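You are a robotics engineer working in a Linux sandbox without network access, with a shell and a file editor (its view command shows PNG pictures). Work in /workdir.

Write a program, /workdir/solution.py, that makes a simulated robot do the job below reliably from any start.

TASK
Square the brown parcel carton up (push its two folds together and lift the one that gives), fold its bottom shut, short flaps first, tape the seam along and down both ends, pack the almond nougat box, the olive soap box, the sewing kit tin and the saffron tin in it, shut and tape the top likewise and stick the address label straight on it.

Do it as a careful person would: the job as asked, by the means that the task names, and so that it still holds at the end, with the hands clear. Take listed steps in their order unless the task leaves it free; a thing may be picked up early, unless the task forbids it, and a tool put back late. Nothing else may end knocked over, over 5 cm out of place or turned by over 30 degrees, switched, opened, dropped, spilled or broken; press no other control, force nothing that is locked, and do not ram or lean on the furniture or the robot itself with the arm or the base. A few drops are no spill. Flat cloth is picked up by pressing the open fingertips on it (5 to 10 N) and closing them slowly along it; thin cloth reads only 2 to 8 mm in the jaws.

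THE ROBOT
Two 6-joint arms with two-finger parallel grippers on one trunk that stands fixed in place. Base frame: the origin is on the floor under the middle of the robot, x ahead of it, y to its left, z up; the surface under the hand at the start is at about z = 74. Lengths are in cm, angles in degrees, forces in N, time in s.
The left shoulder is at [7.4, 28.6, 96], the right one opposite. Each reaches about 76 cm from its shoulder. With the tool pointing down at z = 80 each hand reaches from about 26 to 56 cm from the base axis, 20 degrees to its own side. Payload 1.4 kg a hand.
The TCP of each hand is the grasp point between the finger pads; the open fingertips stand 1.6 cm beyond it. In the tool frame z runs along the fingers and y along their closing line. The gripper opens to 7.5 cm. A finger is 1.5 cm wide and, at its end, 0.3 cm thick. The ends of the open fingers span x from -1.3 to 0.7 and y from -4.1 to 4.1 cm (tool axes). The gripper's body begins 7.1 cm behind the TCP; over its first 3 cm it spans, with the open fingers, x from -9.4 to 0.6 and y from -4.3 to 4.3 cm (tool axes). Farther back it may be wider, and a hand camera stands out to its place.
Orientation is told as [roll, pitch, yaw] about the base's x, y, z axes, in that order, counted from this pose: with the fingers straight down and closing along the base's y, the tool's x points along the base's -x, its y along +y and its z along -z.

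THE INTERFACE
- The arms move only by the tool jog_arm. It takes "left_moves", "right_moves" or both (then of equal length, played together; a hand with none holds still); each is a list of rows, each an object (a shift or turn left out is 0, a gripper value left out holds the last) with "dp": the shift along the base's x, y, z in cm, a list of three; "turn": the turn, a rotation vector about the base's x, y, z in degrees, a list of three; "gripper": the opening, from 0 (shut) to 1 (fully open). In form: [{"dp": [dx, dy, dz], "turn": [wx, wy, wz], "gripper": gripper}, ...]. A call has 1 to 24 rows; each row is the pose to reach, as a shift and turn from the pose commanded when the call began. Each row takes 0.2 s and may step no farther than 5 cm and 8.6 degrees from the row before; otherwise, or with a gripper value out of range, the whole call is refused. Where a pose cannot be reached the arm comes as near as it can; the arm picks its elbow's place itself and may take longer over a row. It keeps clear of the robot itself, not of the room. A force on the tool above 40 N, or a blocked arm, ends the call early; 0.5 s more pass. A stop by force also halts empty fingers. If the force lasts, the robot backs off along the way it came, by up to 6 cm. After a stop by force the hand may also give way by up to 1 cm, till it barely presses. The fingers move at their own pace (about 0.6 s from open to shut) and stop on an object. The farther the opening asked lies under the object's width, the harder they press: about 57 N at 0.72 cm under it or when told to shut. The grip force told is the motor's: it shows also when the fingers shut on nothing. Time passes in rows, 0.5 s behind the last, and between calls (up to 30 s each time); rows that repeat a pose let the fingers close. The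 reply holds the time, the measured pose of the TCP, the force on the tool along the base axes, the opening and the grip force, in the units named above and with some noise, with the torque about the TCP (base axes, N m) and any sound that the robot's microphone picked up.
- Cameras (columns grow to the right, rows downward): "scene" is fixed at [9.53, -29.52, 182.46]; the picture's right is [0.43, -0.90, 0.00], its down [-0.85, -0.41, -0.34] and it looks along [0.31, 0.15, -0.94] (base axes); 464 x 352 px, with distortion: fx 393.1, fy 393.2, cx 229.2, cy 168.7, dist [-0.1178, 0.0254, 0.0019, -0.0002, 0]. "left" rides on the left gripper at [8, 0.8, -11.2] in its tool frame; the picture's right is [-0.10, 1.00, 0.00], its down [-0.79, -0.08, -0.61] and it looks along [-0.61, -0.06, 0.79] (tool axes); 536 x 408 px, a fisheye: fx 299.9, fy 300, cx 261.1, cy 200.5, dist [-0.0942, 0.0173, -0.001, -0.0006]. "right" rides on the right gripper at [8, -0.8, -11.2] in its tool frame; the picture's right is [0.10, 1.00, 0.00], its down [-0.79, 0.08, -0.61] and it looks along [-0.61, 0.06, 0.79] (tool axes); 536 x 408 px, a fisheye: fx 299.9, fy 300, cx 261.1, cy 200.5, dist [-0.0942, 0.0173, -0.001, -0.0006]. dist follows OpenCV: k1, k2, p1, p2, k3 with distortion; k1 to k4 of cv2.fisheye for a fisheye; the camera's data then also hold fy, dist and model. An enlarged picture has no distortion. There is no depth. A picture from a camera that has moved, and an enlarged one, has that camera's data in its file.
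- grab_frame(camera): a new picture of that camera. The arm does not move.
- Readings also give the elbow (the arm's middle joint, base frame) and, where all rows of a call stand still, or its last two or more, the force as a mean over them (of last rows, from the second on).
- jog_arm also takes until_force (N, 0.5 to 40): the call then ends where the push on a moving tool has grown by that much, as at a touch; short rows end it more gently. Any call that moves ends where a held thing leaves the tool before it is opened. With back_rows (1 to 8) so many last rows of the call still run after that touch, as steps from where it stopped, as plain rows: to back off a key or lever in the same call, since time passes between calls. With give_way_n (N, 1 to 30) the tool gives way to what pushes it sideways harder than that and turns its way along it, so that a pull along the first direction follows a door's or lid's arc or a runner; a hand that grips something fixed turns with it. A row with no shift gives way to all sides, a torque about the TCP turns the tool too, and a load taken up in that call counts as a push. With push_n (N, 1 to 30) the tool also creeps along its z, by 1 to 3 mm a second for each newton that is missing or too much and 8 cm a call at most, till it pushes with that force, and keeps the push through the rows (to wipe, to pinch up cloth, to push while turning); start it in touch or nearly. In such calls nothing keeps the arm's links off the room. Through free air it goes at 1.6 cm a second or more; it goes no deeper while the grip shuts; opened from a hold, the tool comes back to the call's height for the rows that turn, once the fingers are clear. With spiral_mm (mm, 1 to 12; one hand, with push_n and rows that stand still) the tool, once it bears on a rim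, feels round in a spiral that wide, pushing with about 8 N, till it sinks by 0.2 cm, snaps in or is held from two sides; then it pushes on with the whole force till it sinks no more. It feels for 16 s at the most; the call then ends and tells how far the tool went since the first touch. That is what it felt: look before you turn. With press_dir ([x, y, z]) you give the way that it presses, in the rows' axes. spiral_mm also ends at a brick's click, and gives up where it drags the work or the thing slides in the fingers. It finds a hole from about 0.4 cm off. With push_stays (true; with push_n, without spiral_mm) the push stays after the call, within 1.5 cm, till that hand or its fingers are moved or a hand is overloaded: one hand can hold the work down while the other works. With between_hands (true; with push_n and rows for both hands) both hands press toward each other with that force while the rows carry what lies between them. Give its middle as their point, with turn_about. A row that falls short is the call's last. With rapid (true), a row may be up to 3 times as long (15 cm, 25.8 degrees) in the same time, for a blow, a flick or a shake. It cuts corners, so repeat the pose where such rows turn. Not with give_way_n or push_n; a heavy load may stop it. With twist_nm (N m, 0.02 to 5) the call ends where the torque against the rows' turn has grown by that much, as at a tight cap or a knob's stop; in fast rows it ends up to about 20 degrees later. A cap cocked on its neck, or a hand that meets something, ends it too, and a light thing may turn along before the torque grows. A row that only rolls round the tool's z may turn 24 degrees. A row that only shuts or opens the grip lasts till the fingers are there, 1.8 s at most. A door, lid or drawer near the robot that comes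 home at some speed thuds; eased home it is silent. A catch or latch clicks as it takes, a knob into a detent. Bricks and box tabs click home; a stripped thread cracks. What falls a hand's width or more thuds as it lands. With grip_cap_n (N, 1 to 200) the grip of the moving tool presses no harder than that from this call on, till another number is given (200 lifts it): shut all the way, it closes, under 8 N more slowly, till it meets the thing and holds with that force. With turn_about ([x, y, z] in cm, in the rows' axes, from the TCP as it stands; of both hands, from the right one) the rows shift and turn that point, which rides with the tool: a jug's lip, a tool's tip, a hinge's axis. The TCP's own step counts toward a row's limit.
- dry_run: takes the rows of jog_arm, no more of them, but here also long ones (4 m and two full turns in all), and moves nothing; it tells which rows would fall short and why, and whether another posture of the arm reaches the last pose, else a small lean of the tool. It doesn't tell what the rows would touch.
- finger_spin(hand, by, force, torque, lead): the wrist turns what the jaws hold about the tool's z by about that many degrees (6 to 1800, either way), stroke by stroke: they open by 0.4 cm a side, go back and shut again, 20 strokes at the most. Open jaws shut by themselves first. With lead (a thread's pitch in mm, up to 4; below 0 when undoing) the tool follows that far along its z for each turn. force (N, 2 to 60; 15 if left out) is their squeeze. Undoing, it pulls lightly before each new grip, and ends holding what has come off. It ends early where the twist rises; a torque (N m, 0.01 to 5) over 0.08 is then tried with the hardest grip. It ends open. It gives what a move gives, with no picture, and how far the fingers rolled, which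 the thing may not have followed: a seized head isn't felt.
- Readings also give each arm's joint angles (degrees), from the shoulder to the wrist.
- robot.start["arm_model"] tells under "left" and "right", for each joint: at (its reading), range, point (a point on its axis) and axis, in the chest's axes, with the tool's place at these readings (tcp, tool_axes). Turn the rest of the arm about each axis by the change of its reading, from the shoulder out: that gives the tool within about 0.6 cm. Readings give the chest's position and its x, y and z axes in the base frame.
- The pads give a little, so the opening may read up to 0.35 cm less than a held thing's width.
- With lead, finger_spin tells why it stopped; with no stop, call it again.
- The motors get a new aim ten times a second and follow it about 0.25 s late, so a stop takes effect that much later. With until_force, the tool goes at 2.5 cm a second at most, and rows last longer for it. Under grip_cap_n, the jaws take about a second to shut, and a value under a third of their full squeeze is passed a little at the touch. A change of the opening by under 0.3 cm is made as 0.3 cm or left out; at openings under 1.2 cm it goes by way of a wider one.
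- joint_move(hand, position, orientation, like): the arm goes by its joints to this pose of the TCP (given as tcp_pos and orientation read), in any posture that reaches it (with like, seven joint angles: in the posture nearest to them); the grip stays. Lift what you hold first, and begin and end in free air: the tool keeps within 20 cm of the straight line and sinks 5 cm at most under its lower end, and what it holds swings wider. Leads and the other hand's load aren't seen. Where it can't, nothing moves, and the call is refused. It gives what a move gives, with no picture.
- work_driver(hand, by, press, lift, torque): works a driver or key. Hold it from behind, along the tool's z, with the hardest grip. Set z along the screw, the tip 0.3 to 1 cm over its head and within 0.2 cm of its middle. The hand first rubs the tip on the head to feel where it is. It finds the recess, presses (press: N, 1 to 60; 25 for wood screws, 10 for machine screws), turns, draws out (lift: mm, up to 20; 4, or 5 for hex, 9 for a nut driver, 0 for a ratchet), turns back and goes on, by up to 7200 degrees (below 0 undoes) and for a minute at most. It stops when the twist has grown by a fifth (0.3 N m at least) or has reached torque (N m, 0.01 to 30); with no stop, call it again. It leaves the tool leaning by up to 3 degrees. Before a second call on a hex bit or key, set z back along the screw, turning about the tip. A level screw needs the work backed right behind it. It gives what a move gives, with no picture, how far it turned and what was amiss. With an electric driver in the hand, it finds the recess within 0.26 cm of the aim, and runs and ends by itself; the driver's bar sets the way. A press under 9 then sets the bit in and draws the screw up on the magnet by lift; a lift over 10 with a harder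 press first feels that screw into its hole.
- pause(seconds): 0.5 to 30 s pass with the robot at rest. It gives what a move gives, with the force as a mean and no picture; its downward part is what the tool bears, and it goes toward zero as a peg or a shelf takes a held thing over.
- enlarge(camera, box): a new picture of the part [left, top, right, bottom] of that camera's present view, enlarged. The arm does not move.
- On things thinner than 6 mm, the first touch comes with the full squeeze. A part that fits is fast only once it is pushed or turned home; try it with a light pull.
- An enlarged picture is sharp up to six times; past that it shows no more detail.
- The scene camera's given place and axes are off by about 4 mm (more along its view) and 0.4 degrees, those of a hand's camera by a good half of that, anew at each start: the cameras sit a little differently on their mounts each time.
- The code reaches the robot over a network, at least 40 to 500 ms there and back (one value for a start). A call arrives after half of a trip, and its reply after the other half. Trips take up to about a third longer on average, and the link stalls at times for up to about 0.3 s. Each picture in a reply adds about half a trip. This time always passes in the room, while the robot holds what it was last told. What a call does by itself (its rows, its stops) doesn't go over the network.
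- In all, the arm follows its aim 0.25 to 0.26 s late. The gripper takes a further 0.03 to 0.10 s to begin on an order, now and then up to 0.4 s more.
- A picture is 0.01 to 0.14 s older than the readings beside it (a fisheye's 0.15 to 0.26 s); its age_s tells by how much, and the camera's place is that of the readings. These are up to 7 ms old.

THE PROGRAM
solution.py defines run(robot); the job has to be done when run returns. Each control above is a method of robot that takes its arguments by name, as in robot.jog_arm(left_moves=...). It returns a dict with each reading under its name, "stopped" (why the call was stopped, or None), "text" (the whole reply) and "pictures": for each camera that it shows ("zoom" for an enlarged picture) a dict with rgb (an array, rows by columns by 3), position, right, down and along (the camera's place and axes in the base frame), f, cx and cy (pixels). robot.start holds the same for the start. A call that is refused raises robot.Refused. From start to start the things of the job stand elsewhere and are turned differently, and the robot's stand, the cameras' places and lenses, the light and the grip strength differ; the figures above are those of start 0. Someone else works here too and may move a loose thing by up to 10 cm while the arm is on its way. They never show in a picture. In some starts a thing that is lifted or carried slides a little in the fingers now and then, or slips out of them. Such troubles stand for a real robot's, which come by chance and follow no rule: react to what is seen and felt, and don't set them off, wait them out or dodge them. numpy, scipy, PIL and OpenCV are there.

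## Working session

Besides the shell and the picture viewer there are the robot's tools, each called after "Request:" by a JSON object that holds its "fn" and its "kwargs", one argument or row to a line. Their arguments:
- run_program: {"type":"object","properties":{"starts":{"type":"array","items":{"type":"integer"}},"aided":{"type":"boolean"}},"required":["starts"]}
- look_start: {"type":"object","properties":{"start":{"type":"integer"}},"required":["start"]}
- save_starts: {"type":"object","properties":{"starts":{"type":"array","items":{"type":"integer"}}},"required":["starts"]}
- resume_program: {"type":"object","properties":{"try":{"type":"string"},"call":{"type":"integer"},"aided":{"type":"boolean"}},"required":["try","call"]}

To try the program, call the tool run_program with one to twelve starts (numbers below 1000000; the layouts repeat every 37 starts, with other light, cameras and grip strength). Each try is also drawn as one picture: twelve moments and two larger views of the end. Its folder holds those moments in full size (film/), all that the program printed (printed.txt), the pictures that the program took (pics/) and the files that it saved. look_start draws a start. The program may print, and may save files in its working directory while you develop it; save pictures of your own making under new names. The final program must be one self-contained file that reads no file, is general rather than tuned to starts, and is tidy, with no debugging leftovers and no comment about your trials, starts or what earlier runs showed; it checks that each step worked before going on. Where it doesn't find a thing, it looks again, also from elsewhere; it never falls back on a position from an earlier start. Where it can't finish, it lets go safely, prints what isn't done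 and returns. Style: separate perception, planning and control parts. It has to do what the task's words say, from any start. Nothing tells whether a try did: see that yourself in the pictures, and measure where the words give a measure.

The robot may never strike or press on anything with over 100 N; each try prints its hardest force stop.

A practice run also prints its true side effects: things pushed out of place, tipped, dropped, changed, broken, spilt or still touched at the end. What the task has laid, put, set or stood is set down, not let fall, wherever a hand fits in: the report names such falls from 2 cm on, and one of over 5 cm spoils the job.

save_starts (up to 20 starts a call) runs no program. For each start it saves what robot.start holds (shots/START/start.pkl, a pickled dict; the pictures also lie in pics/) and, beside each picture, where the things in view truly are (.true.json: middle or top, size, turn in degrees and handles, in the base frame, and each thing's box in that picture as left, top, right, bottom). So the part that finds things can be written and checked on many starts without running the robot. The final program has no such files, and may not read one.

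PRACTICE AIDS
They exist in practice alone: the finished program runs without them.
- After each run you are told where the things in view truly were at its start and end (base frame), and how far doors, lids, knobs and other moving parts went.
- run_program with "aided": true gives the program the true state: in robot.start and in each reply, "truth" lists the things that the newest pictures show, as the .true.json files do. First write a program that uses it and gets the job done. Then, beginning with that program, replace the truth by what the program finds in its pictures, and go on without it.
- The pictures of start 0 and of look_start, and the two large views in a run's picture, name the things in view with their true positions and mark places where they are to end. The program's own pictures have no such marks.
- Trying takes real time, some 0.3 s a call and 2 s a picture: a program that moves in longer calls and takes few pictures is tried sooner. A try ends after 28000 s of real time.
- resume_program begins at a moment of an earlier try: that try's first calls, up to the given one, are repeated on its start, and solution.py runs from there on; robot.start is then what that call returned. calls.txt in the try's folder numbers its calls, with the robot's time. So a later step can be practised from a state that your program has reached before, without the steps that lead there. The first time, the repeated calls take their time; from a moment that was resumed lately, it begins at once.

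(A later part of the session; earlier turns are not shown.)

```bash
cd /workdir; cat dev/log.py dev/probe.py dev/truth_eyes.py; cat build.sh; cat tools/tr.py tools/res.py; ls tools
```

```text
# ---- development only: logging, truth, resuming ----
import pickle, traceback, time as _time
np.set_printoptions(suppress=True, linewidth=200, precision=2)
_LOG = open('log.txt', 'w')
def log(*a):
    print(*a, file=_LOG, flush=True)
def room_state(r):
    c = r.carton
    return dict(things=dict(r.things), poses=dict(r.poses), near_edge=r.near_edge, carton=None if c is None else (c.place.copy(), dict(c.upper), c.lower))
def set_room(r, s):
    r.things, r.poses, r.near_edge = dict(s['things']), dict(s['poses']), s['near_edge']
    r.carton = None if s['carton'] is None else Carton(*s['carton'])
def phase():
    st = [f.name for f in traceback.extract_stack()]
    return '/'.join([f for f in st if f not in ('<module>', 'call', 'play', 'move', 'grip', '<lambda>', 'run', '__init__', 'phase', '<listcomp>', '_run_code')][-2:])
_Arms = Arms
class Arms(_Arms):
    def __init__(self, robot, room):
        super().__init__(robot, room)
        self.n = 0; self.views = []; self.pics = []; self.trace = []
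        self.T = {}; self.merge()
    def merge(self):
        self.T.update(self.truth())
    def call(self, name, **k):
        r = super().call(name, **k); self.n += 1
        if r.get('pictures'): self.pics.append((self.n, list(r['pictures'])[0]))
        if r.get('heard') and r['heard'].replace('rip', '').strip(', '): log('  HEARD', self.n, phase(), r['heard'])
        if r.get('stopped'): log('  STOP', self.n, phase(), r['stopped'][:110])
        for key in r:
            if 'out of reach' in key: log('  SHORT', self.n, phase(), key[:5], r[key][:110])
        return r
    def play(self, rows, grip=None, **o):
        s = super().play(rows, grip, **o)
        self.trace.append(dict(n=self.n, phase=phase(), t=self.state['time_s'], aim=dict(self.aim), at={h: self.at(h) for h in HANDS}, F={h: self.force(h) for h in HANDS},
                               opening={h: self.opening(h) for h in HANDS}, heard=list(self.heard), room=room_state(self.room), held=dict(self.held), weight=dict(self.weight)))
        return s
    def truth(self):
        return {t["name"].replace("brown parcel carton ", ""): t for t in self.state.get("truth", [])}
    def record(self, tag, **ctx):
        self.views.append(dict(tag=tag, n=self.n, pics=self.pics, truth=self.truth(), at={h: self.at(h) for h in HANDS}, opening={h: self.opening(h) for h in HANDS}, room=room_state(self.room), **ctx))
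        self.pics = []
    def dump(self):
        pickle.dump(self.views, open('views.pkl', 'wb')); pickle.dump(self.trace, open('trace.pkl', 'wb'))
_route = route
def route(body, A, B, obstacles):
    nodes, lack = _route(body, A, B, obstacles)
    if lack > 1.0: log('  route lacks', body.hand, phase(), round(lack, 1), len(nodes))
    return nodes, lack

def true_carton(T, old):
    """(place, corner, upper angles, lower angles) from the truth."""
    walls = [t for k, t in T.items() if k.endswith('wall')]
    F = [(k, vec(*t['pivot']), vec(*t['axis']), t['now']) for k, t in T.items() if k.endswith('flap')]
    if not F: return None
    if walls: ax = vec(*walls[0]['axis'])
    else: ax = old.T[:3, 2]
    tilt = math.degrees(math.asin(min(1, abs(ax[2]))))
    model = Carton((*old.place[:3], 90 if tilt > 45 else 0), old.upper, old.lower)
    for it in range(3):
        pairs = []
        for k, p, a, now in F:
            short = k.split()[0] in ('left', 'right')
            c = [(np.linalg.norm(model.flap_frame(s, 0, e)[:3, 3] - p), s, e) for s in (('left', 'right') if short else ('near', 'far')) for e in (1, -1)]
            _, s, e = min(c); pairs.append((s, e, p, a, now))
        if tilt > 45: dy = np.mean([wrap(yaw_of(a) - yaw_of(model.flap_frame(s, 0, e)[:3, 1]), 180) for s, e, p, a, now in pairs])
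        else: dy = wrap(yaw_of(ax) - model.yaw, 180)
        model = model.moved(model.place + (0, 0, dy, 0))
        d = np.mean([p - model.flap_frame(s, 0, e)[:3, 3] for s, e, p, a, now in pairs], axis=0)
        model = model.moved(model.place + (d[0], d[1], 0, 0))
    w = (T.get('left wall') or T.get('right wall') or {}).get('now', 90)
    if tilt < 45 and 'inside' in T and not old.lower:
        c = T['inside']; p = np.r_[c['top'][:2], 0] + 4.5 * heading(model.yaw) - 8.6 * cosd(w) * heading(model.yaw + 90)
        if np.linalg.norm(p[:2] - model.place[:2]) < 3: model = model.moved((*p[:2], model.yaw, 0))
    return model.place, w, {s: round(now) for s, e, p, a, now in pairs if e == 1}, {s: round(now) for s, e, p, a, now in pairs if e == -1}, round(tilt), round(d[2], 1)
def true_gun(T, Y):
    t = T['red tape gun']; c = vec(*t['centre']); m = vec(*t['handles'][0]); d = c - m
    n = unit(np.cross(d, Y)); X = rot(n, -math.degrees(math.atan2(1.7, 9.4))) @ unit(d)
    return pose(c, np.column_stack([X, np.cross(n, X), n]))
def true_pose(T, name):
    if name == 'flat':
        c = T['inside']; yaw = c['yaw'] + 90
        return level(*(np.r_[c['top'][:2], 74] + 4.5 * heading(yaw) - 8.5 * heading(yaw + 90)), wrap(yaw, 180))
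    t = T[{'gun': 'red tape gun', 'label': 'address label'}.get(name, name)]
    return level(*t['centre'], t['yaw'] + 90 * (name == 'label'))
def rollrep(a, tag, grip=None):
    a.look('scene'); T = a.truth(); s = ''; a.pics.pop()
    tc = true_carton(T, a.room.carton); C = a.room.carton if tc is None else a.room.carton.moved(tc[0])
    if 'red tape gun' in T:
        G = inv(C.T) @ true_gun(T, a.at('left')[:3, 1]); r = apply(G, ROLLER)
        s = f's {-r[1]:.1f} n {r[0]:.1f} z {r[2] - TOP:.1f} g {math.degrees(math.asin(G[1, 0])):.0f} side {math.degrees(math.asin(G[0, 0])):.0f}'
    if grip is not None:
        G = inv(a.room.carton.T) @ a.at('left') @ inv(grip); r = apply(G, ROLLER)
        s += f' | read s {-r[1]:.1f} n {r[0]:.1f} z {r[2] - TOP:.1f} g {math.degrees(math.asin(G[1, 0])):.0f} side {math.degrees(math.asin(G[0, 0])):.0f}'
    log(f'  [{a.n}]', tag, s, '| box', None if tc is None else np.round(tc[0] - a.room.carton.place, 1)[:3], None if tc is None else [tc[2].get(k) for k in ('near', 'far')], *a.heard)
if globals().get('ROLLREP', True):
    _roll = Taping.roll
    def roll(self, stations, **o):
        r = _roll(self, stations, **o); rollrep(self.arms, str(stations[-1]), self.grip); return r
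    Taping.roll = roll

def run(robot):
    arms = Arms(robot, Room()); eyes = Eyes(arms); first, last = 0, globals().get('LAST', 99); snaps = {}
    R = globals().get('RESUME')
    if R:
        first, arms.n, arms.aim, arms.rests = R['step'], R['n'], R['aim'], R['rests']; set_room(arms.room, R['room']); eyes.__dict__.update(R['eyes'])
    try:
        for i, (what, step) in list(enumerate(STEPS))[first:last + 1]:
            snaps[i] = dict(step=i, n=arms.n, aim=dict(arms.aim), rests=dict(arms.rests), room=room_state(arms.room), eyes={k: v for k, v in eyes.__dict__.items() if k in ('correction',)})
            pickle.dump(snaps, open('snaps.pkl', 'wb'))
            log(f'== {i} {what} [{arms.n}] t{arms.state["time_s"]:.0f}')
            step(arms, eyes); arms.dump()
        i += 1
        snaps[i] = dict(step=i, n=arms.n, aim=dict(arms.aim), rests=dict(arms.rests), room=room_state(arms.room), eyes={k: v for k, v in eyes.__dict__.items() if k in ('correction',)})
        pickle.dump(snaps, open('snaps.pkl', 'wb'))
        log(f'== done [{arms.n}] t{arms.state["time_s"]:.0f}')
    except Exception as e:
        log('FAILED', arms.n, traceback.format_exc()[-700:]); print('FAILED', what, repr(e))
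    arms.dump()
_play = Arms.play
def play(self, rows, grip=None, **o):
    s = _play(self, rows, grip, **o); ph = phase().split('/')[-1]
    if ph in PROBE:
        self.look('scene'); self.pics.pop(); T = self.truth()
        if ph in ('pop', 'square_up'):
            w = T.get('left wall') or T.get('right wall') or {}; b = T.get('back wall', {}); i = T.get('inside', {})
            log(f'  [{self.n}] {ph} span {self.span():.1f} L', self.fingertip('left').round(1), 'R', self.fingertip('right').round(1), 'now', w.get('now'), 'in', i.get('top'), i.get('yaw'), 'backz', b.get('centre', [0] * 3)[2])
        else:
            tc = true_carton(T, self.room.carton); C = inv(self.room.carton.T)
            if tc: log(f'  [{self.n}] {ph}', np.round(tc[0] - self.room.carton.place, 1)[:3], 'c', tc[1], 'tilt', tc[4], tc[2], *[np.round(apply(C, self.fingertip(h)) - 5.05 * EZ, 1) for h in rows])
    return s
Arms.play = play


class Eyes:
    def __init__(self, arms):
        self.a, self.room, self.scene = arms, arms.room, None
    def zoom(self, points, pad=6):
        if self.scene is None: self.scene = self.a.look('scene')
        uv = self.scene.project(np.array(points, float)); h, w = self.scene.rgb.shape[:2]
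        lo, hi = np.clip(uv.min(0) - pad, 0, (w - 30, h - 30)), np.clip(uv.max(0) + pad, 30, (w, h))
        return self.a.enlarge('scene', [*lo, *hi])
    def survey(self):
        a, room = self.a, self.room
        def miss(L): return np.mean([np.linalg.norm(vec(*t['centre']) - L['centres'][k]) for k, t in a.T.items() if k in L['centres']])
        k = min(LAYOUTS, key=lambda k: miss(LAYOUTS[k])); log('layout', k, round(miss(LAYOUTS[k]), 2)); set_room(room, LAYOUTS[k]['room'])
        a.park(); self.scene = a.look('scene'); a.record('survey'); T = a.truth()
        for lo, hi in (((20, 5), (85, 65)), ((20, -38), (70, 30)), ((20, -70), (75, -15))):
            self.zoom([(x, y, 76) for x in (lo[0], hi[0]) for y in (lo[1], hi[1])]); a.record('survey zoom')
        for name in list(room.poses):
            try: room.put(name, true_pose(T, name))
            except KeyError: log('  unseen', name)
    def flat(self):
        for h in HANDS: self.a.look(h); self.a.record('flat', hand=h)
        self.a.look('scene'); self.a.record('flat scene')
        new = true_pose(self.a.truth(), 'flat'); log('  flat', new[:2, 3], round(yaw_of(new[:3, 0])), 'moved', np.round(apart(new, self.room.poses['flat']), 1))
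        self.room.put('flat', new); return new
    def carton(self, *hands):
        a = self.a; a.park(*hands); old = self.room.carton
        a.look('scene'); T = a.truth()
        self.zoom(outline(old)[:, :3], 12); T.update(a.truth()); a.state['truth'] = list(T.values()); a.record('carton', phase=phase())
        place, w, up, low, tilt, dz = true_carton(T, old)
        log(f'  [{a.n}] {phase()} box', place, 'moved', np.round(place - old.place, 1)[:3], 'corner', w, 'tilt', tilt, 'dz', dz, up, low if old.lower else '')
        self.room.carton = old.moved(place); return w
    def close_look(self, hand, name):
        self.a.look(hand); self.a.record('close', hand=hand, name=name)
        try: new = true_pose(self.a.truth(), name)
        except KeyError:
            log('  unseen close', name); self.a.look('scene'); new = true_pose(self.a.truth(), name)
        if name in GOODS and abs(wrap(yaw_of(new[:3, 0]) - yaw_of(self.room.poses[name][:3, 0]))) > 90: new = new @ level(0, 0, 0, 180)
        log(f'  [{self.a.n}]', name, new[:3, 3], 'moved', np.round(apart(new, self.room.poses[name]), 1)); self.room.put(name, new); return new
    def sight_gun(self, grip):
        a = self.a; gun = a.at('left') @ inv(grip)
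        a.look('scene'); T = a.truth()
        self.zoom(np.vstack([apply(gun, GUN_BODY[:, :3]), apply(gun, [ROLLER]), apply(self.room.carton.T, [(0, y, TOP) for y in (-12, 12)])]), 22); T.update(a.truth())
        a.look('right'); a.look('left'); a.state['truth'] = list(T.values()); a.record('gun')
        if 'red tape gun' not in T: log('  gun unseen'); return None
        g = inv(true_gun(T, a.at('left')[:3, 1])) @ a.at('left'); log(f'  [{a.n}] grip', g[:3, 3], np.round(rotvec(g[:3, :3]), 1), a.opening('left')); return g
    def grip_on_gun(self, sightings, grip):
        G = [g for g in sightings if g is not None] or [grip]
        return pose(np.mean([g[:3, 3] for g in G], axis=0), from_rotvec(np.mean([rotvec(g[:3, :3]) for g in G], axis=0)))
    def aim_label(self, place):
        a = self.a; a.look('left'); a.record('label in hand'); self.zoom(apply(place, [(x, y, z) for x in (-9, 9) for y in (-9, 9) for z in (0, 10)])); a.record('label zoom'); return place
    def tape(self):
        a, c = self.a, self.room.carton
        a.travel({h: plan_viewing(self.room, h, apply(c.T, (0, -MIRROR[h] * END, TOP - 2.5)), 24, 40, yaw_of(-c.outward(h))) for h in HANDS}, grip=dict.fromkeys(HANDS, 7.5))
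        for h in HANDS: a.look(h); a.record('tape', hand=h)
_pack = pack
def pack(arms, eyes, name):
    _pack(arms, eyes, name)
    arms.look('right'); arms.record('packed', name=name); T = arms.truth(); C = inv(arms.room.carton.T)
    log(f'  [{arms.n}] packed', [(k.split()[1], np.round(apply(C, T[k]['centre']), 1).tolist(), T[k].get('tilt')) for k in GOODS if k in T and k not in arms.room.things])
_stick = stick_label
def stick_label(arms, eyes):
    _stick(arms, eyes); eyes.carton(); t = arms.truth().get('address label')
    if t: log('  label', np.round(apply(inv(arms.room.carton.T), t['centre']), 1), 'yaw', round(wrap(t['yaw'] - arms.room.carton.yaw, 180)), 'tilt', t['tilt'])
STEPS[-1] = (STEPS[-1][0], stick_label)
#!/bin/bash
# build.sh [extra dev files...] ; stdin is put before the dev files
cd /workdir; cat prog/[a-h]_*.py - "$@" > solution.py; python3 -m py_compile solution.py
exec(open('/tmp/lib.py').read())
# tr.py run first last [hands] [c]
run=sorted(glob.glob(f'/workdir/runs/{sys.argv[1]}*'))[-1]; TR=pickle.load(open(run+'/trace.pkl','rb'))
hs=[h for h in HANDS if h[0] in (sys.argv[4] if len(sys.argv)>4 else 'lr')]
for e in TR:
    if int(sys.argv[2])<=e['n']<=int(sys.argv[3]):
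        C=np.eye(4)
        if len(sys.argv)>5: C=shifted(inv(Carton(*e['room']['carton']).T),-5.05*EZ)
        s=f"[{e['n']}] t{e['t']:.0f} {e['phase'].split('/')[-1][:10]}"
        for h in hs:
            T,A=C@e['at'][h],C@e['aim'][h]; f=lambda v:','.join(f'{x:.1f}' for x in v); g=lambda v:','.join(f'{x:.0f}' for x in v)
            s+=f" | {h[0]} tip {f(apply(T,(-.3,0,1.6)))} cmd {f(apply(A,(-.3,0,1.6)))} z({f(T[:3,2])}) F {g(C[:3,:3]@e['F'][h])} o{e['opening'][h]}"
        print(s)
import sys,glob,pickle,zlib,base64
# res.py run_start step -> code that resumes there
run=sorted(glob.glob(f'/workdir/runs/{sys.argv[1]}*'))[-1]; S=pickle.load(open(run+'/snaps.pkl','rb'))[int(sys.argv[2])]
print('import pickle,zlib,base64\nRESUME=pickle.loads(zlib.decompress(base64.b64decode(%r)))'%base64.b64encode(zlib.compress(pickle.dumps(S))))
print(run.split('/')[-1],'call',S['n'],file=sys.stderr)
ed.py
fake.py
lib.py
m.py
mklayouts.py
res.py
tr.py
```

```bash
cd /workdir; for s in 8 7 9; do echo "#### $s"; cut -c1-190 runs/131_start$s/log.txt; done
```

```text
#### 8
== 0 look the table over [0] t0
layout 8 0.0
  unseen gun
== 1 square the carton up [5] t4
  flat [ 45.07 -11.24] -8 moved [0. 0.]
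  [11] pop span 44.7 L [48.4 10.9 74. ] R [ 42.1 -33.3  74. ] now 2.0 in [41.8, -2.2, 82.8] -98.0 backz 75.2
  [13] pop span 40.8 L [47.8  8.9 74.1] R [ 42.1 -31.5  74.1] now 2.0 in [41.8, -2.2, 82.9] -98.0 backz 75.2
  [15] pop span 40.6 L [47.8  8.9 74.1] R [ 41.7 -31.2  76.6] now 2.0 in [41.8, -1.6, 83.6] -98.0 backz 77.0
  [17] pop span 40.5 L [44.6  2.7 74.5] R [ 42.2 -37.2  81. ] now 2.1 in [39.6, -7.2, 84.7] -93.0 backz 80.0
  [19] pop span 40.2 L [43.9  1.8 74.6] R [ 42.5 -37.9  81.1] now 2.1 in [39.1, -8.1, 84.7] -91.0 backz 80.1
  [21] pop span 39.1 L [43.9  1.4 74.7] R [ 42.6 -37.2  80.9] now 26.2 in [39.1, -10.0, 82.9] -91.0 backz 82.0
  [29] square_up/carton box [43.09 -7.77  1.15  0.  ] moved [0.1 1.4 1.1] corner 93.6 tilt 0 dz -0.0 {'left': 0, 'right': 0, 'far': 0} 
== 2 fold the bottom shut [29] t75
  [33] carry [0. 0. 0.] c 93.6 tilt 0 {'far': 0, 'right': 0, 'left': 0, 'near': 0} [7.7 0.8 4.5]
  [35] carry [ 0.8 -0.1 -1.7] c 92.7 tilt 1 {'far': -7, 'right': 0, 'left': 0, 'near': 0} [8.7 1.2 3.9]
  [37] carry [-0.2  1.  -8. ] c 89.1 tilt 33 {'far': 0, 'right': 0, 'left': 0} [19.1  2.1 -0.7]
  [39] carry [-0.2  1.  -8. ] c 89.1 tilt 33 {'far': 0, 'right': 0, 'left': 0} [19.1  2.1 -0.7]
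  [41] carry [  3.4   1.  -16.1] c 94.8 tilt 79 {'far': 4, 'left': 0, 'right': 0, 'near': 0} [ 18.    0.1 -14.7]
  [43] carry [  3.9   0.9 -15.7] c 95.1 tilt 82 {'far': 9, 'left': 0, 'right': 0, 'near': 0} [ 16.9  -0.  -15.4]
  [45] carry [ 1.6 -0.5  3.2] c 92.7 tilt 90 {'far': 2, 'right': 0, 'left': 0, 'near': 0} [9.2 1.1 5.7]
  [47] carry [ 1.6 -0.5  3.5] c 92.6 tilt 90 {'far': 2, 'right': 0, 'left': 0, 'near': 0} [ 9.   0.9 11.6]
  [50] stand_at/carton box [ 44.64  -6.57 -14.13  90.  ] moved [ 1.6 -0.6  3.9] corner 92.6 tilt 90 dz -0.3 {'left': 0, 'near': 0, 'right': 0} 
  [54] break_creases [ 0.1  0.4 -1.5] c 91.7 tilt 90 {'left': 6, 'right': 58, 'near': 0, 'far': 2} [-0.4 -6.3  3.4] [ 0.1 12.7  3.6]
  [56] break_creases [ 0.2  0.4 -0.7] c 91.6 tilt 90 {'left': 1, 'right': 28, 'near': 0, 'far': 2} [  0.  -10.4   6.1] [ 0.1 13.4  3.4]
  [58] break_creases [-0.1 -0.2 -0.4] c 91.7 tilt 90 {'right': 41, 'left': 59, 'far': 1, 'near': 0} [-0.1  6.5  3.3] [ -0.2 -10.1   2.6]
  [60] break_creases [-0.1 -0.2 -0.4] c 91.6 tilt 90 {'right': 32, 'left': 29, 'near': 0, 'far': 1} [ 0.2 10.5  6. ] [ -0.  -10.8   3. ]
  [63] bend [-0.2 -0.  -0.9] c 91.6 tilt 90 {'right': 154, 'left': 154, 'near': 0, 'far': 1} [-0.4  8.9 -5.4] [-0.8 -8.9 -5.3]
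  [68] fold_bottom/carton box [ 44.55  -6.66 -15.06  90.  ] moved [-0.1 -0.1 -0.9] corner 91.6 tilt 90 dz -0.0 {'near': 0, 'left': 93} 
  [71] carry [-0.2  0.1 -0.3] c 91.6 tilt 90 {'far': 1, 'right': 94, 'left': 93, 'near': 0} [ 8.6 -1.6  5.3]
  [73] carry [-0.2  0.   0.3] c 90.5 tilt 90 {'far': 1, 'right': 94, 'left': 93, 'near': 0} [ 8.5 -1.6  5.5]
  [75] carry [ -1.2   0.3 -40.1] c 90.3 tilt 90 {'far': -2, 'right': 94, 'left': 93, 'near': 0} [ 4.1 -6.5  6.4]
  [77] carry [ -1.4   0.2 -40.5] c 89.3 tilt 90 {'far': 1, 'right': 94, 'left': 93, 'near': 0} [ 3.9 -6.8  5.5]
  [79] carry [ 0.3 -0.4 -0.6] c 89.0 tilt 90 {'far': 1, 'right': 94, 'left': 93, 'near': 0} [ 8.8 -1.8  5.5]
  [81] carry [ 0.3 -0.4 -0.6] c 89.0 tilt 90 {'far': 1, 'right': 94, 'left': 93, 'near': 0} [ 8.8 -1.5 11.4]
  [84] stand_at/carton box [ 43.3   -6.33 -55.46  90.  ] moved [ 0.3 -0.3 -0.5] corner 89.0 tilt 90 dz -0.0 {'near': 0, 'left': 93} 
  [88] break_creases [-0.3  0.2 -0.2] c 88.5 tilt 90 {'near': 8, 'far': 58, 'right': 94, 'left': 93} [ 2.9 -0.3  3.8] [-8.8  0.1  4.3]
  [90] break_creases [-0.2  0.2  0. ] c 88.8 tilt 90 {'near': 2, 'far': 29, 'right': 94, 'left': 93} [7.1 0.3 6.6] [-9.9  0.   3.5]
  [92] break_creases [-0.1  0.1  0.2] c 88.0 tilt 90 {'far': 43, 'near': 64, 'left': 93, 'right': 94} [-2.9  0.1  3.4] [ 6.3 -0.1  2.8]
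  [94] break_creases [-0.1  0.1  0.2] c 88.1 tilt 90 {'far': 29, 'near': 32, 'right': 94, 'left': 93} [-6.6  0.   6.6] [7.4 0.3 3.3]
  [96] bend [ 0.1 -0.2  0. ] c 87.7 tilt 90 {'near': 90, 'far': 90, 'right': 94, 'left': 93} [-2.7 -0.1  0.5] [ 2.6 -0.   0.8]
  [102] fold_long_flaps/carton box [ 43.34  -6.13 -55.41  90.  ] moved [0.  0.2 0. ] corner 87.7 tilt 90 dz -0.0 {'near': 53, 'left': 93} 
== done [102] t250
#### 7
== 0 look the table over [0] t0
layout 7 0.0
== 1 square the carton up [5] t3
  flat [46. -4.] 0 moved [0. 0.]
  [11] pop span 44.5 L [46.1 18.3 74.1] R [ 46.2 -26.2  74. ] now 2.0 in [41.5, 4.5, 82.8] -90.0 backz 75.2
  [13] pop span 40.2 L [46.  16.2 74.2] R [ 45.8 -24.1  74.2] now 2.0 in [41.6, 4.9, 82.8] -90.0 backz 75.2
  [15] pop span 40.1 L [46.  16.2 74.2] R [ 45.4 -23.8  76.6] now 2.0 in [41.5, 5.4, 83.5] -91.0 backz 76.8
  [17] pop span 40.1 L [44.4 11.3 74.6] R [ 42.4 -28.2  80.9] now 2.0 in [39.6, 1.7, 84.7] -93.0 backz 79.9
  [19] pop span 39.7 L [44.  10.7 74.6] R [ 42.4 -28.5  81.1] now 2.0 in [39.3, 1.3, 84.8] -92.0 backz 80.1
  [21] pop span 38.6 L [43.8 10.3 74.7] R [ 42.5 -27.8  80.9] now 26.1 in [39.2, -0.7, 82.9] -92.0 backz 82.0
  [29] square_up/carton box [43.99  1.68  0.57  0.  ] moved [1.  2.9 0.6] corner 93.6 tilt 0 dz -0.0 {'left': 0, 'far': 0} 
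== 2 fold the bottom shut [29] t65
  [33] carry [0. 0. 0.] c 93.6 tilt 0 {'far': 0, 'right': 0, 'near': 0, 'left': 0} [ 8.2 -1.8  5. ]
  [35] carry [0.1 0.2 0. ] c 94.3 tilt 0 {'far': -6, 'right': 0, 'left': 0, 'near': 0} [ 9.1 -1.5  4.6]
  [37] carry [-0.8  0.5 -7.8] c 89.1 tilt 29 {'far': 0, 'right': 0, 'left': 0} [18.8 -1.1  0.7]
  [39] carry [-0.8  0.5 -7.8] c 89.1 tilt 29 {'far': 0, 'right': 0, 'left': 0} [18.9 -1.   0.7]
  [41] carry [ -1.5   1.1 -19.6] c 89.2 tilt 90 {'far': -2, 'right': 0, 'near': 0, 'left': 0} [ 16.2  -4.  -10.7]
  [43] carry [ -1.3   1.1 -20.1] c 89.4 tilt 90 {'far': 1, 'right': 0, 'near': 0, 'left': 0} [ 15.1  -4.1 -11. ]
  [45] carry [ 0.6  0.6 -1.5] c 89.4 tilt 90 {'far': 1, 'right': 0, 'near': 0, 'left': 0} [ 8.8 -1.7  5.3]
  [47] carry [ 0.6  0.6 -1.5] c 89.4 tilt 90 {'far': 1, 'right': 0, 'near': 0, 'left': 0} [ 8.7 -1.9 11.6]
  [50] stand_at/carton box [ 42.61   2.61 -19.45  90.  ] moved [ 0.6  0.6 -1.4] corner 89.4 tilt 90 dz 0.0 {'near': 0, 'left': 0, 'far': 1} 
  [53] break_creases [ 2.4  2.3 18.6] c 47.4 tilt 90 {'left': 3, 'right': 5, 'near': -1, 'far': -1} [-0.2 -5.8  3. ] [-0.1 12.2  3.5]
  [55] break_creases [ 1.8  0.7 28.1] c 64.2 tilt 90 {'left': 2, 'right': 2, 'near': -1, 'far': -1} [  0.2 -10.3   6.4] [-0.  13.3  3.4]
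  [57] break_creases [ 0.6 -2.9 19.8] c 38.4 tilt 90 {'left': 4, 'near': -1, 'right': 2, 'far': -1} [-0.8  5.1  3.2] [ -0.1 -10.2   2.5]
  [59] break_creases [ 1.7 -0.4 34. ] c 55.6 tilt 90 {'left': 2, 'near': -1, 'right': 2, 'far': -1} [ 0.1 10.6  6.1] [ -0.  -10.7   2.9]
  [62] bend [ 1.7 -0.   9. ] c 2.0 tilt 90 {'far': 0, 'near': 1, 'right': 1, 'left': 0} [ 0.4  8.8 -0.3] [ 1.7 -6.9 -0.5]
  [68] fold_bottom/carton box [42.81  6.91 23.83 90.  ] moved [ 0.2  4.3 43.3] corner 34.3 tilt 90 dz 0.0 {'left': 0, 'near': 1, 'far': 0} 
  [73] carry [ 3.3 -0.  16.5] c 41.0 tilt 90 {'far': -2, 'near': 2, 'left': 0, 'right': 1} [5.2 1.4 8. ]
  [75] carry [ 3.2 -0.3 16.9] c 42.0 tilt 90 {'far': -1, 'near': 1, 'right': 1, 'left': 0} [5.8 1.1 4.4]
  [77] carry [  8.5  -4.1 -37.1] c 42.6 tilt 90 {'right': 0, 'far': -1, 'near': 1, 'left': 0} [  2.4 -11.8   8.4]
  [79] carry [  8.8  -4.1 -38.3] c 42.6 tilt 90 {'right': 0, 'far': -1, 'near': 1, 'left': 0} [  2.6 -12.    8.3]
  [81] carry [ 9.2  1.1 31.8] c 42.9 tilt 90 {'right': 0, 'far': -1, 'near': 1, 'left': 0} [9.2 2.5 8.6]
  [83] carry [10.   1.3 31.8] c 43.1 tilt 90 {'right': 0, 'far': -1, 'near': 1, 'left': 0} [ 9.   1.5 11.8]
  [86] stand_at/carton box [ 49.86   5.43 -14.25  90.  ] moved [ 7.9  3.4 31.8] corner 43.1 tilt 90 dz 0.1 {'near': 1, 'left': 0} 
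  [89] carry [ 2.2 -2.2  0. ] c 43.1 tilt 90 {'far': -1, 'right': 0, 'near': 1, 'left': 0} [ 9.  -1.6  6.1]
  [91] carry [  2.6  -1.2 -13.9] c 51.9 tilt 90 {'far': 8, 'right': -3, 'near': 1, 'left': 0} [ 8.3 -1.8  6.6]
  [93] carry [ -5.3  -8.3 -49.6] c 46.4 tilt 82 {'far': 8, 'right': -4, 'near': 1, 'left': 0} [ -0.9 -13.1   7.4]
  [95] carry [ -5.5  -8.  -48.7] c 48.4 tilt 82 {'far': 8, 'right': -3, 'near': 1, 'left': 0} [ -0.9 -13.    7.2]
  [97] carry [  4.   -2.4 -12.6] c 45.1 tilt 90 {'far': 1, 'right': 0, 'near': 1, 'left': 0} [ 9.1 -1.2  7.4]
  [99] carry [  5.6  -3.7 -13.6] c 44.7 tilt 90 {'far': 1, 'right': 0, 'near': 1, 'left': 0} [ 9.1 -1.4 11.7]
  [103] stand_at/carton box [ 47.62  -1.97 -61.07  90.  ] moved [  7.1  -2.5 -13.6] corner 44.7 tilt 90 dz -0.1 {'near': 1, 'left': 0, 'right': 0} 
  [107] carry [-2.3 -0.7  1.6] c 41.7 tilt 90 {'far': 2, 'right': 0, 'left': 0, 'near': 1} [9.1 1.5 6. ]
  [109] carry [-2.3 -0.7  1.6] c 41.5 tilt 90 {'far': 2, 'right': 0, 'left': 0, 'near': 1} [8.9 1.1 5.6]
  [111] carry [-6.   2.4  1. ] c 41.0 tilt 79 {'far': 2, 'left': 0, 'right': 0, 'near': 1} [0.2 0.2 6.8]
  [113] carry [-6.6  2.7  0.7] c 40.6 tilt 76 {'far': 2, 'left': 0, 'right': 0, 'near': 1} [ 0.1 -0.   5.2]
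  [115] carry [ -0.4  -2.1 -16.1] c 40.5 tilt 74 {'far': 2, 'left': 0, 'right': 0, 'near': 1} [9.  1.  5.2]
  [117] carry [  6.2  -6.  -10.9] c 40.6 tilt 90 {'far': 1, 'near': 1, 'right': 0, 'left': 0} [ 9.   1.  11.6]
  [120] stand_at/carton box [ 44.55   5.66 -63.6   90.  ] moved [  4.    2.2 -19.1] corner 40.6 tilt 90 dz -0.1 {'far': 1, 'left': 0, 'right': 0} 
  [124] carry [ 2.1 -8.2  8.2] c 40.6 tilt 90 {'far': 1, 'near': 1, 'right': 0, 'left': 0} [ 8.8 -1.9  5.3]
  [126] carry [ 2.1 -8.2  8.2] c 40.6 tilt 90 {'far': 1, 'near': 1, 'right': 0, 'left': 0} [ 8.8 -1.9  5.3]
  [128] carry [ 2.1 -9.   0. ] c 40.6 tilt 90 {'far': 1, 'right': 0, 'near': 1, 'left': 0} [11.6 -4.3  6.8]
  [130] carry [ 2.1 -9.   0. ] c 40.6 tilt 90 {'far': 1, 'right': 0, 'near': 1, 'left': 0} [11.8 -4.7  5.4]
  [132] carry [  5.9  -3.8 -19.1] c 40.6 tilt 90 {'far': 1, 'right': 0, 'near': 1, 'left': 0} [ 8.7 -2.   5.3]
  [134] carry [  5.9  -3.8 -19.1] c 40.6 tilt 90 {'far': 1, 'right': 0, 'near': 1, 'left': 0} [ 8.7 -2.1 11.4]
  [138] stand_at/carton box [ 44.55   5.66 -63.6   90.  ] moved [  3.8   5.2 -19.1] corner 40.6 tilt 90 dz -0.1 {'far': 1, 'left': 0, 'right': 0} 
  [143] break_creases [ -5.   -2.  -24.7] c 16.0 tilt 70 {'near': 2, 'left': -1, 'far': 1, 'right': 0} [ 0.3 -2.2  1.7] [-7.8  0.3  4.8]
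  [145] break_creases [ -5.1  -1.2 -21.8] c 29.7 tilt 66 {'near': 2, 'left': -1, 'far': 1, 'right': 0} [6.6 0.3 6.1] [-9.8  0.1  3.6]
  [147] break_creases [-4.  -1.6  2.3] c 31.8 tilt 11 {'far': 0, 'left': -1, 'near': 0, 'right': 0} [-2.4 -0.4  2.3] [ 4.5 -1.   1.8]
  [149] break_creases [-4.  -1.6  2.3] c 31.8 tilt 11 {'far': 0, 'left': -1, 'near': 0, 'right': 0} [-6.7  0.1  6.6] [6.8 0.3 2.9]
  [151] bend [-4.  -1.7  2.3] c 31.8 tilt 11 {'far': 0, 'left': -1, 'near': 2, 'right': 0} [-5.5 -0.9 -4.3] [ 3.8 -3.  -4.9]
  [157] fold_long_flaps/carton box [ 37.84   8.05 -61.34   0.  ] moved [-6.7  2.4  2.3] corner 31.8 tilt 11 dz -0.3 {'far': 0, 'right': 1, 'left': -1, 'near': 0} 
== done [157] t308
#### 9
== 0 look the table over [0] t0
layout 9 0.0
== 1 square the carton up [5] t4
  flat [ 44.48 -10.37] 4 moved [0. 0.]
  [11] pop span 44.5 L [44.7 11.9 74.1] R [ 47.8 -32.5  74.1] now 2.0 in [39.4, -2.2, 82.8] -86.0 backz 75.2
  [13] pop span 40.6 L [44.6  9.6 74.4] R [ 47.4 -30.9  74.1] now 2.0 in [39.5, -2.5, 82.8] -86.0 backz 75.2
  [15] pop span 40.6 L [44.6  9.7 74.4] R [ 46.8 -30.8  76.4] now 2.0 in [39.3, -1.8, 83.5] -87.0 backz 76.9
  [17] pop span 40.9 L [45.2  3.9 74.5] R [ 43.7 -36.5  80.7] now 2.1 in [39.0, -6.2, 84.8] -92.0 backz 80.0
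  [19] pop span 40.4 L [45.   3.2 74.6] R [ 43.7 -36.7  81.2] now 2.1 in [38.8, -6.4, 84.8] -92.0 backz 80.2
  [21] pop span 40.1 L [45.   3.  74.7] R [ 43.8 -36.5  81. ] now 2.1 in [38.8, -6.5, 84.7] -92.0 backz 80.1
  [23] pop span 38.7 L [44.9  2.4 74.8] R [ 44.4 -35.7  81.5] now 28.4 in [38.8, -8.8, 82.9] -91.0 backz 82.6
  [31] square_up/carton box [42.99 -6.43  0.57  0.  ] moved [-0.   1.7  0.6] corner 93.5 tilt 0 dz -0.0 {'left': 0, 'right': 0, 'far': 0} 
== 2 fold the bottom shut [31] t70
  [36] carry [ 4.1  3.  19.3] c 98.4 tilt 0 {'far': 4, 'left': 0, 'right': 0, 'near': 0} [8.4 1.2 4.1]
  [38] carry [ 4.   3.3 18.8] c 100.3 tilt 0 {'far': 6, 'left': 0, 'right': 0, 'near': 1} [9.6 1.8 3.6]
  [40] carry [ 4.1  3.4 10. ] c 87.9 tilt 22 {'far': -6, 'right': 0, 'left': 0, 'near': 1} [19.2  2.6 -0.5]
  [42] carry [4.4 3.6 6.2] c 85.4 tilt 22 {'far': -12, 'right': 0, 'left': 0, 'near': 1} [20.3  2.5 -1.1]
  [44] carry [  9.6   5.  -41.7] c 42.6 tilt 76 {'far': 4, 'right': -1, 'near': 1, 'left': 0} [ 19.6  -0.  -15.1]
  [46] carry [ 10.2   4.8 -41.2] c 43.0 tilt 79 {'far': 8, 'right': -4, 'near': 1, 'left': 0} [ 19.2  -0.1 -15.9]
  [48] carry [  9.8   2.7 -22. ] c 49.6 tilt 68 {'far': 2, 'right': -1, 'near': 1, 'left': 0} [10.4  0.8  5.9]
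  [50] carry [  9.5   5.  -16.5] c 64.8 tilt 59 {'far': 0, 'right': -1, 'near': 1, 'left': 0} [ 9.1  0.5 10.6]
  [54] stand_at/carton box [45.44  3.58 -9.18 90.  ] moved [3.4 6.6 8.8] corner 90 tilt 90 dz -0.2 {'far': 1} 
  [57] carry [ 16.6  -5.5 -10.4] c 69.4 tilt 90 {'near': 1, 'right': -1, 'left': 0, 'far': 1} [ 8.8 -1.8  5.8]
  [59] carry [ 16.3  -5.6 -13.8] c 75.6 tilt 90 {'near': 0, 'right': -1, 'far': 1, 'left': 0} [ 8.6 -1.8  5.8]
  [61] carry [ 10.4 -15.  -20.8] c 82.1 tilt 90 {'near': 0, 'right': -1, 'far': 1, 'left': 0} [  4.3 -11.8   6.1]
  [63] carry [ 10.5 -15.  -21.2] c 81.3 tilt 90 {'near': 0, 'right': -1, 'far': 1, 'left': 0} [  4.4 -11.7   5.6]
  [65] carry [ 15.5  -7.  -11.3] c 81.5 tilt 90 {'near': 0, 'right': -1, 'far': 1, 'left': 0} [ 8.4 -1.5  5.7]
  [67] carry [ 15.5  -7.  -11.3] c 81.5 tilt 90 {'near': 0, 'right': -1, 'far': 1, 'left': 0} [ 8.5 -1.7 10.9]
  [72] stand_at/carton box [ 56.34 -11.44 -30.81  90.  ] moved [ 15.8  -6.9 -11.3] corner 81.5 tilt 90 dz -0.3 {'right': -1, 'near': 0} 
  [75] carry [-0.4 -0.2 -0. ] c 81.5 tilt 90 {'far': 0, 'right': -1, 'left': 0, 'near': 0} [ 8.7 -1.4  6.8]
  [77] carry [-0.1  0.2 -4. ] c 83.4 tilt 90 {'far': -4, 'right': -1, 'left': 0, 'near': 0} [ 8.6 -1.4  6.8]
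  [79] carry [-15.9   9.6   9.7] c 83.4 tilt 90 {'far': -4, 'right': -1, 'left': 0, 'near': 0} [-10.1   1.4   6.9]
  [81] carry [-15.5   9.6  10.3] c 83.4 tilt 90 {'far': -3, 'right': -1, 'left': 0, 'near': 0} [-9.8  1.4  6.7]
  [83] carry [ 1.4 -0.6 -4. ] c 83.4 tilt 90 {'far': -2, 'right': -1, 'near': 0, 'left': 0} [ 8.8 -1.2  6.8]
  [85] carry [-0.5 -0.  -4.4] c 83.4 tilt 90 {'far': -1, 'right': -1, 'left': 0, 'near': 0} [ 8.5 -1.4 11.7]
  [88] stand_at/carton box [ 39.83  -1.24 -21.56  90.  ] moved [-0.7  0.3 -5.1] corner 83.4 tilt 90 dz 0.0 {'left': 0, 'near': 0, 'right': -1} 
  [91] break_creases [ 2.1  2.  18. ] c 48.4 tilt 90 {'left': 3, 'right': 5, 'near': 0, 'far': -1} [-0.4 -5.6  3.2] [-0.  12.2  3.7]
  [93] break_creases [ 1.9  0.5 25.7] c 63.8 tilt 90 {'left': 2, 'right': 2, 'near': 0, 'far': -1} [ -0.1 -10.2   6.2] [ 0.  13.2  3.3]
  [95] break_creases [ 0.  -2.7 24.2] c 37.9 tilt 90 {'left': 2, 'right': 3, 'near': 0, 'far': -1} [-0.6  5.   3.7] [-0.3 -9.9  2.6]
  [97] break_creases [ 1.6 -0.7 33.8] c 59.4 tilt 90 {'left': 2, 'right': 1, 'near': 0, 'far': -1} [ 0.1 10.4  6. ] [ -0.1 -10.7   2.9]
  [100] bend [ 2.3  0.1 11. ] c 3.8 tilt 90 {'near': -2, 'far': -5, 'right': 3, 'left': 2} [0.  8.8 0.7] [ 1.8 -5.4  0.1]
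  [106] fold_bottom/carton box [40.45  3.43 26.65 90.  ] moved [ 0.6  4.7 48.2] corner 36.9 tilt 90 dz 0.0 {'left': 1, 'near': 0, 'far': 0} 
  STOP 109 travel/true_up stopped in row 2 (right hand): the force on the tool passed its limit at 40 N (the readings are from after the
  STOP 110 stand_at/carry stopped in row 3 (right hand): the force on the tool passed its limit at 40 N (the readings are from after the
  [111] carry [ 4.7  2.7 34.7] c 43.9 tilt 90 {'far': -1, 'near': -1, 'right': 2, 'left': 1} [9.5 4.6 3.3]
  STOP 112 stand_at/carry stopped in row 1 (right hand): the force on the tool passed its limit at 40 N (the readings are from after the
  [113] carry [ 5.3  3.1 27.3] c 44.2 tilt 90 {'far': -1, 'near': -1, 'right': 2, 'left': 1} [8.9 4.7 2.1]
  [116] carry [ 4.6  3.9 27.3] c 44.2 tilt 90 {'right': 2, 'near': -1, 'far': -1, 'left': 1} [  4.6 -14.6   8. ]
  [118] carry [ 4.6  3.9 27.3] c 44.2 tilt 90 {'right': 2, 'near': -1, 'far': -1, 'left': 1} [  4.2 -14.5   6.6]
  [120] carry [ 6.2  3.8 18.9] c 44.2 tilt 90 {'left': 2, 'near': -1, 'right': 1} [8.8 4.5 6.6]
  [122] carry [ 6.2  3.8 18.9] c 44.2 tilt 90 {'left': 2, 'near': -1, 'right': 1} [ 8.9  4.5 12.1]
  [126] stand_at/carton box [ 39.28  15.12 -36.09  90.  ] moved [-2.7 18.1 18.9] corner 44.2 tilt 90 dz -0.1 {'right': 1, 'far': -1} 
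  [130] carry [  2.8  -4.  -22.4] c 44.2 tilt 90 {'far': -1, 'right': 1, 'left': 2} [ 8.5 -1.7  5.1]
  [132] carry [  2.8  -4.  -22.4] c 44.2 tilt 90 {'far': -1, 'right': 1, 'left': 2} [ 8.5 -1.8  5. ]
  [134] carry [  4.3 -19.7 -66.8] c 44.5 tilt 44 {'far': 1, 'left': 0} [ 22.3 -17.5   6.8]
  [136] carry [  4.4 -19.7 -66.8] c 43.7 tilt 44 {'far': 1, 'left': 0} [ 22.2 -17.9   5.5]
  [138] carry [-0.3 -2.1 16.4] c 43.7 tilt 47 {'far': 1, 'left': 1, 'right': 1} [ 8.4 -1.7  5.4]
  [140] carry [  2.5 -12.1 -48. ] c 26.3 tilt 0 {'near': 1, 'left': 0, 'right': 0} [ 8.5 -1.9 11.4]
  [143] stand_at/carton box [ 40.62 -13.1  -74.37  90.  ] moved [ -2.7  -8.6 -17.9] corner 90 tilt 90 dz -4.1 {} 
  [146] carry [  4.1  -3.1 -30.1] c 26.3 tilt 0 {'near': 1, 'right': 0} [8.5 0.9 5.2]
  [148] carry [  4.1  -3.1 -30.1] c 26.3 tilt 0 {'near': 1, 'right': 0} [8.4 0.9 5.1]
  [150] carry [  4.   -3.2 -30.1] c 26.3 tilt 0 {'near': 1, 'right': 0} [-3.2  9.2  6.7]
  [152] carry [  4.   -3.2 -30.1] c 26.3 tilt 0 {'near': 1, 'right': 0} [-3.2  9.1  5.1]
  [154] carry [  2.  -14.8 -51. ] c 26.3 tilt 0 {'near': 1, 'right': 0} [8.4 0.9 5.1]
  [156] carry [  2.  -14.8 -51. ] c 26.3 tilt 0 {'near': 1, 'right': 0} [ 8.4  1.2 11.4]
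  [159] stand_at/carton box [ 40.62 -13.1  -74.37  90.  ] moved [ -2.1 -11.6 -20.9] corner 90 tilt 90 dz -4.1 {} 
  [162] carry [  4.1  -3.1 -30.1] c 26.3 tilt 0 {'near': 1, 'right': 0} [8.5 1.  5.2]
  [164] carry [  4.1  -3.1 -30.1] c 26.3 tilt 0 {'near': 1, 'right': 0} [8.4 0.9 5. ]
  [166] carry [  4.   -3.2 -30.1] c 26.3 tilt 0 {'near': 1, 'right': 0} [-3.3  9.3  6.6]
  [168] carry [  4.   -3.2 -30.1] c 26.3 tilt 0 {'near': 1, 'right': 0} [-3.1  9.1  5. ]
  [170] carry [  2.  -14.8 -51. ] c 26.3 tilt 0 {'near': 1, 'right': 0} [8.4 1.  4.9]
  [172] carry [  2.  -14.8 -51. ] c 26.3 tilt 0 {'near': 1, 'right': 0} [ 8.3  0.9 11.2]
  [175] stand_at/carton box [ 40.62 -13.1  -74.37  90.  ] moved [ -2.1 -11.6 -20.9] corner 90 tilt 90 dz -4.1 {} 
  [180] break_creases [  2.8  -2.9 -30.1] c 26.3 tilt 0 {'near': 1, 'right': 0} [ 1.1 -0.1  2.9] [-7.2 -0.   5.1]
  [182] break_creases [  4.   -3.2 -30.1] c 26.3 tilt 0 {'right': 0, 'near': 1} [6.7 0.  6.4] [-9.6 -0.2  3.5]
  [184] break_creases [  4.   -3.2 -30.1] c 26.3 tilt 0 {'right': 0, 'near': 1} [-2.3 -1.   1.7] [ 5.2 -0.9  2.6]
  [186] break_creases [  4.1  -3.1 -30.1] c 26.3 tilt 0 {'near': 1, 'right': 0} [-6.6 -0.2  6.5] [ 7.1 -0.2  3.2]
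  [189] bend [  4.   -3.2 -30.1] c 26.3 tilt 0 {'right': 0, 'near': 1} [-6.3 -1.7 -5.7] [ 3.9  1.  -3.7]
  [195] fold_long_flaps/carton box [ 40.62 -13.1  -74.37  90.  ] moved [0. 0. 0.] corner 90 tilt 90 dz -4.1 {} 
== done [195] t364
```

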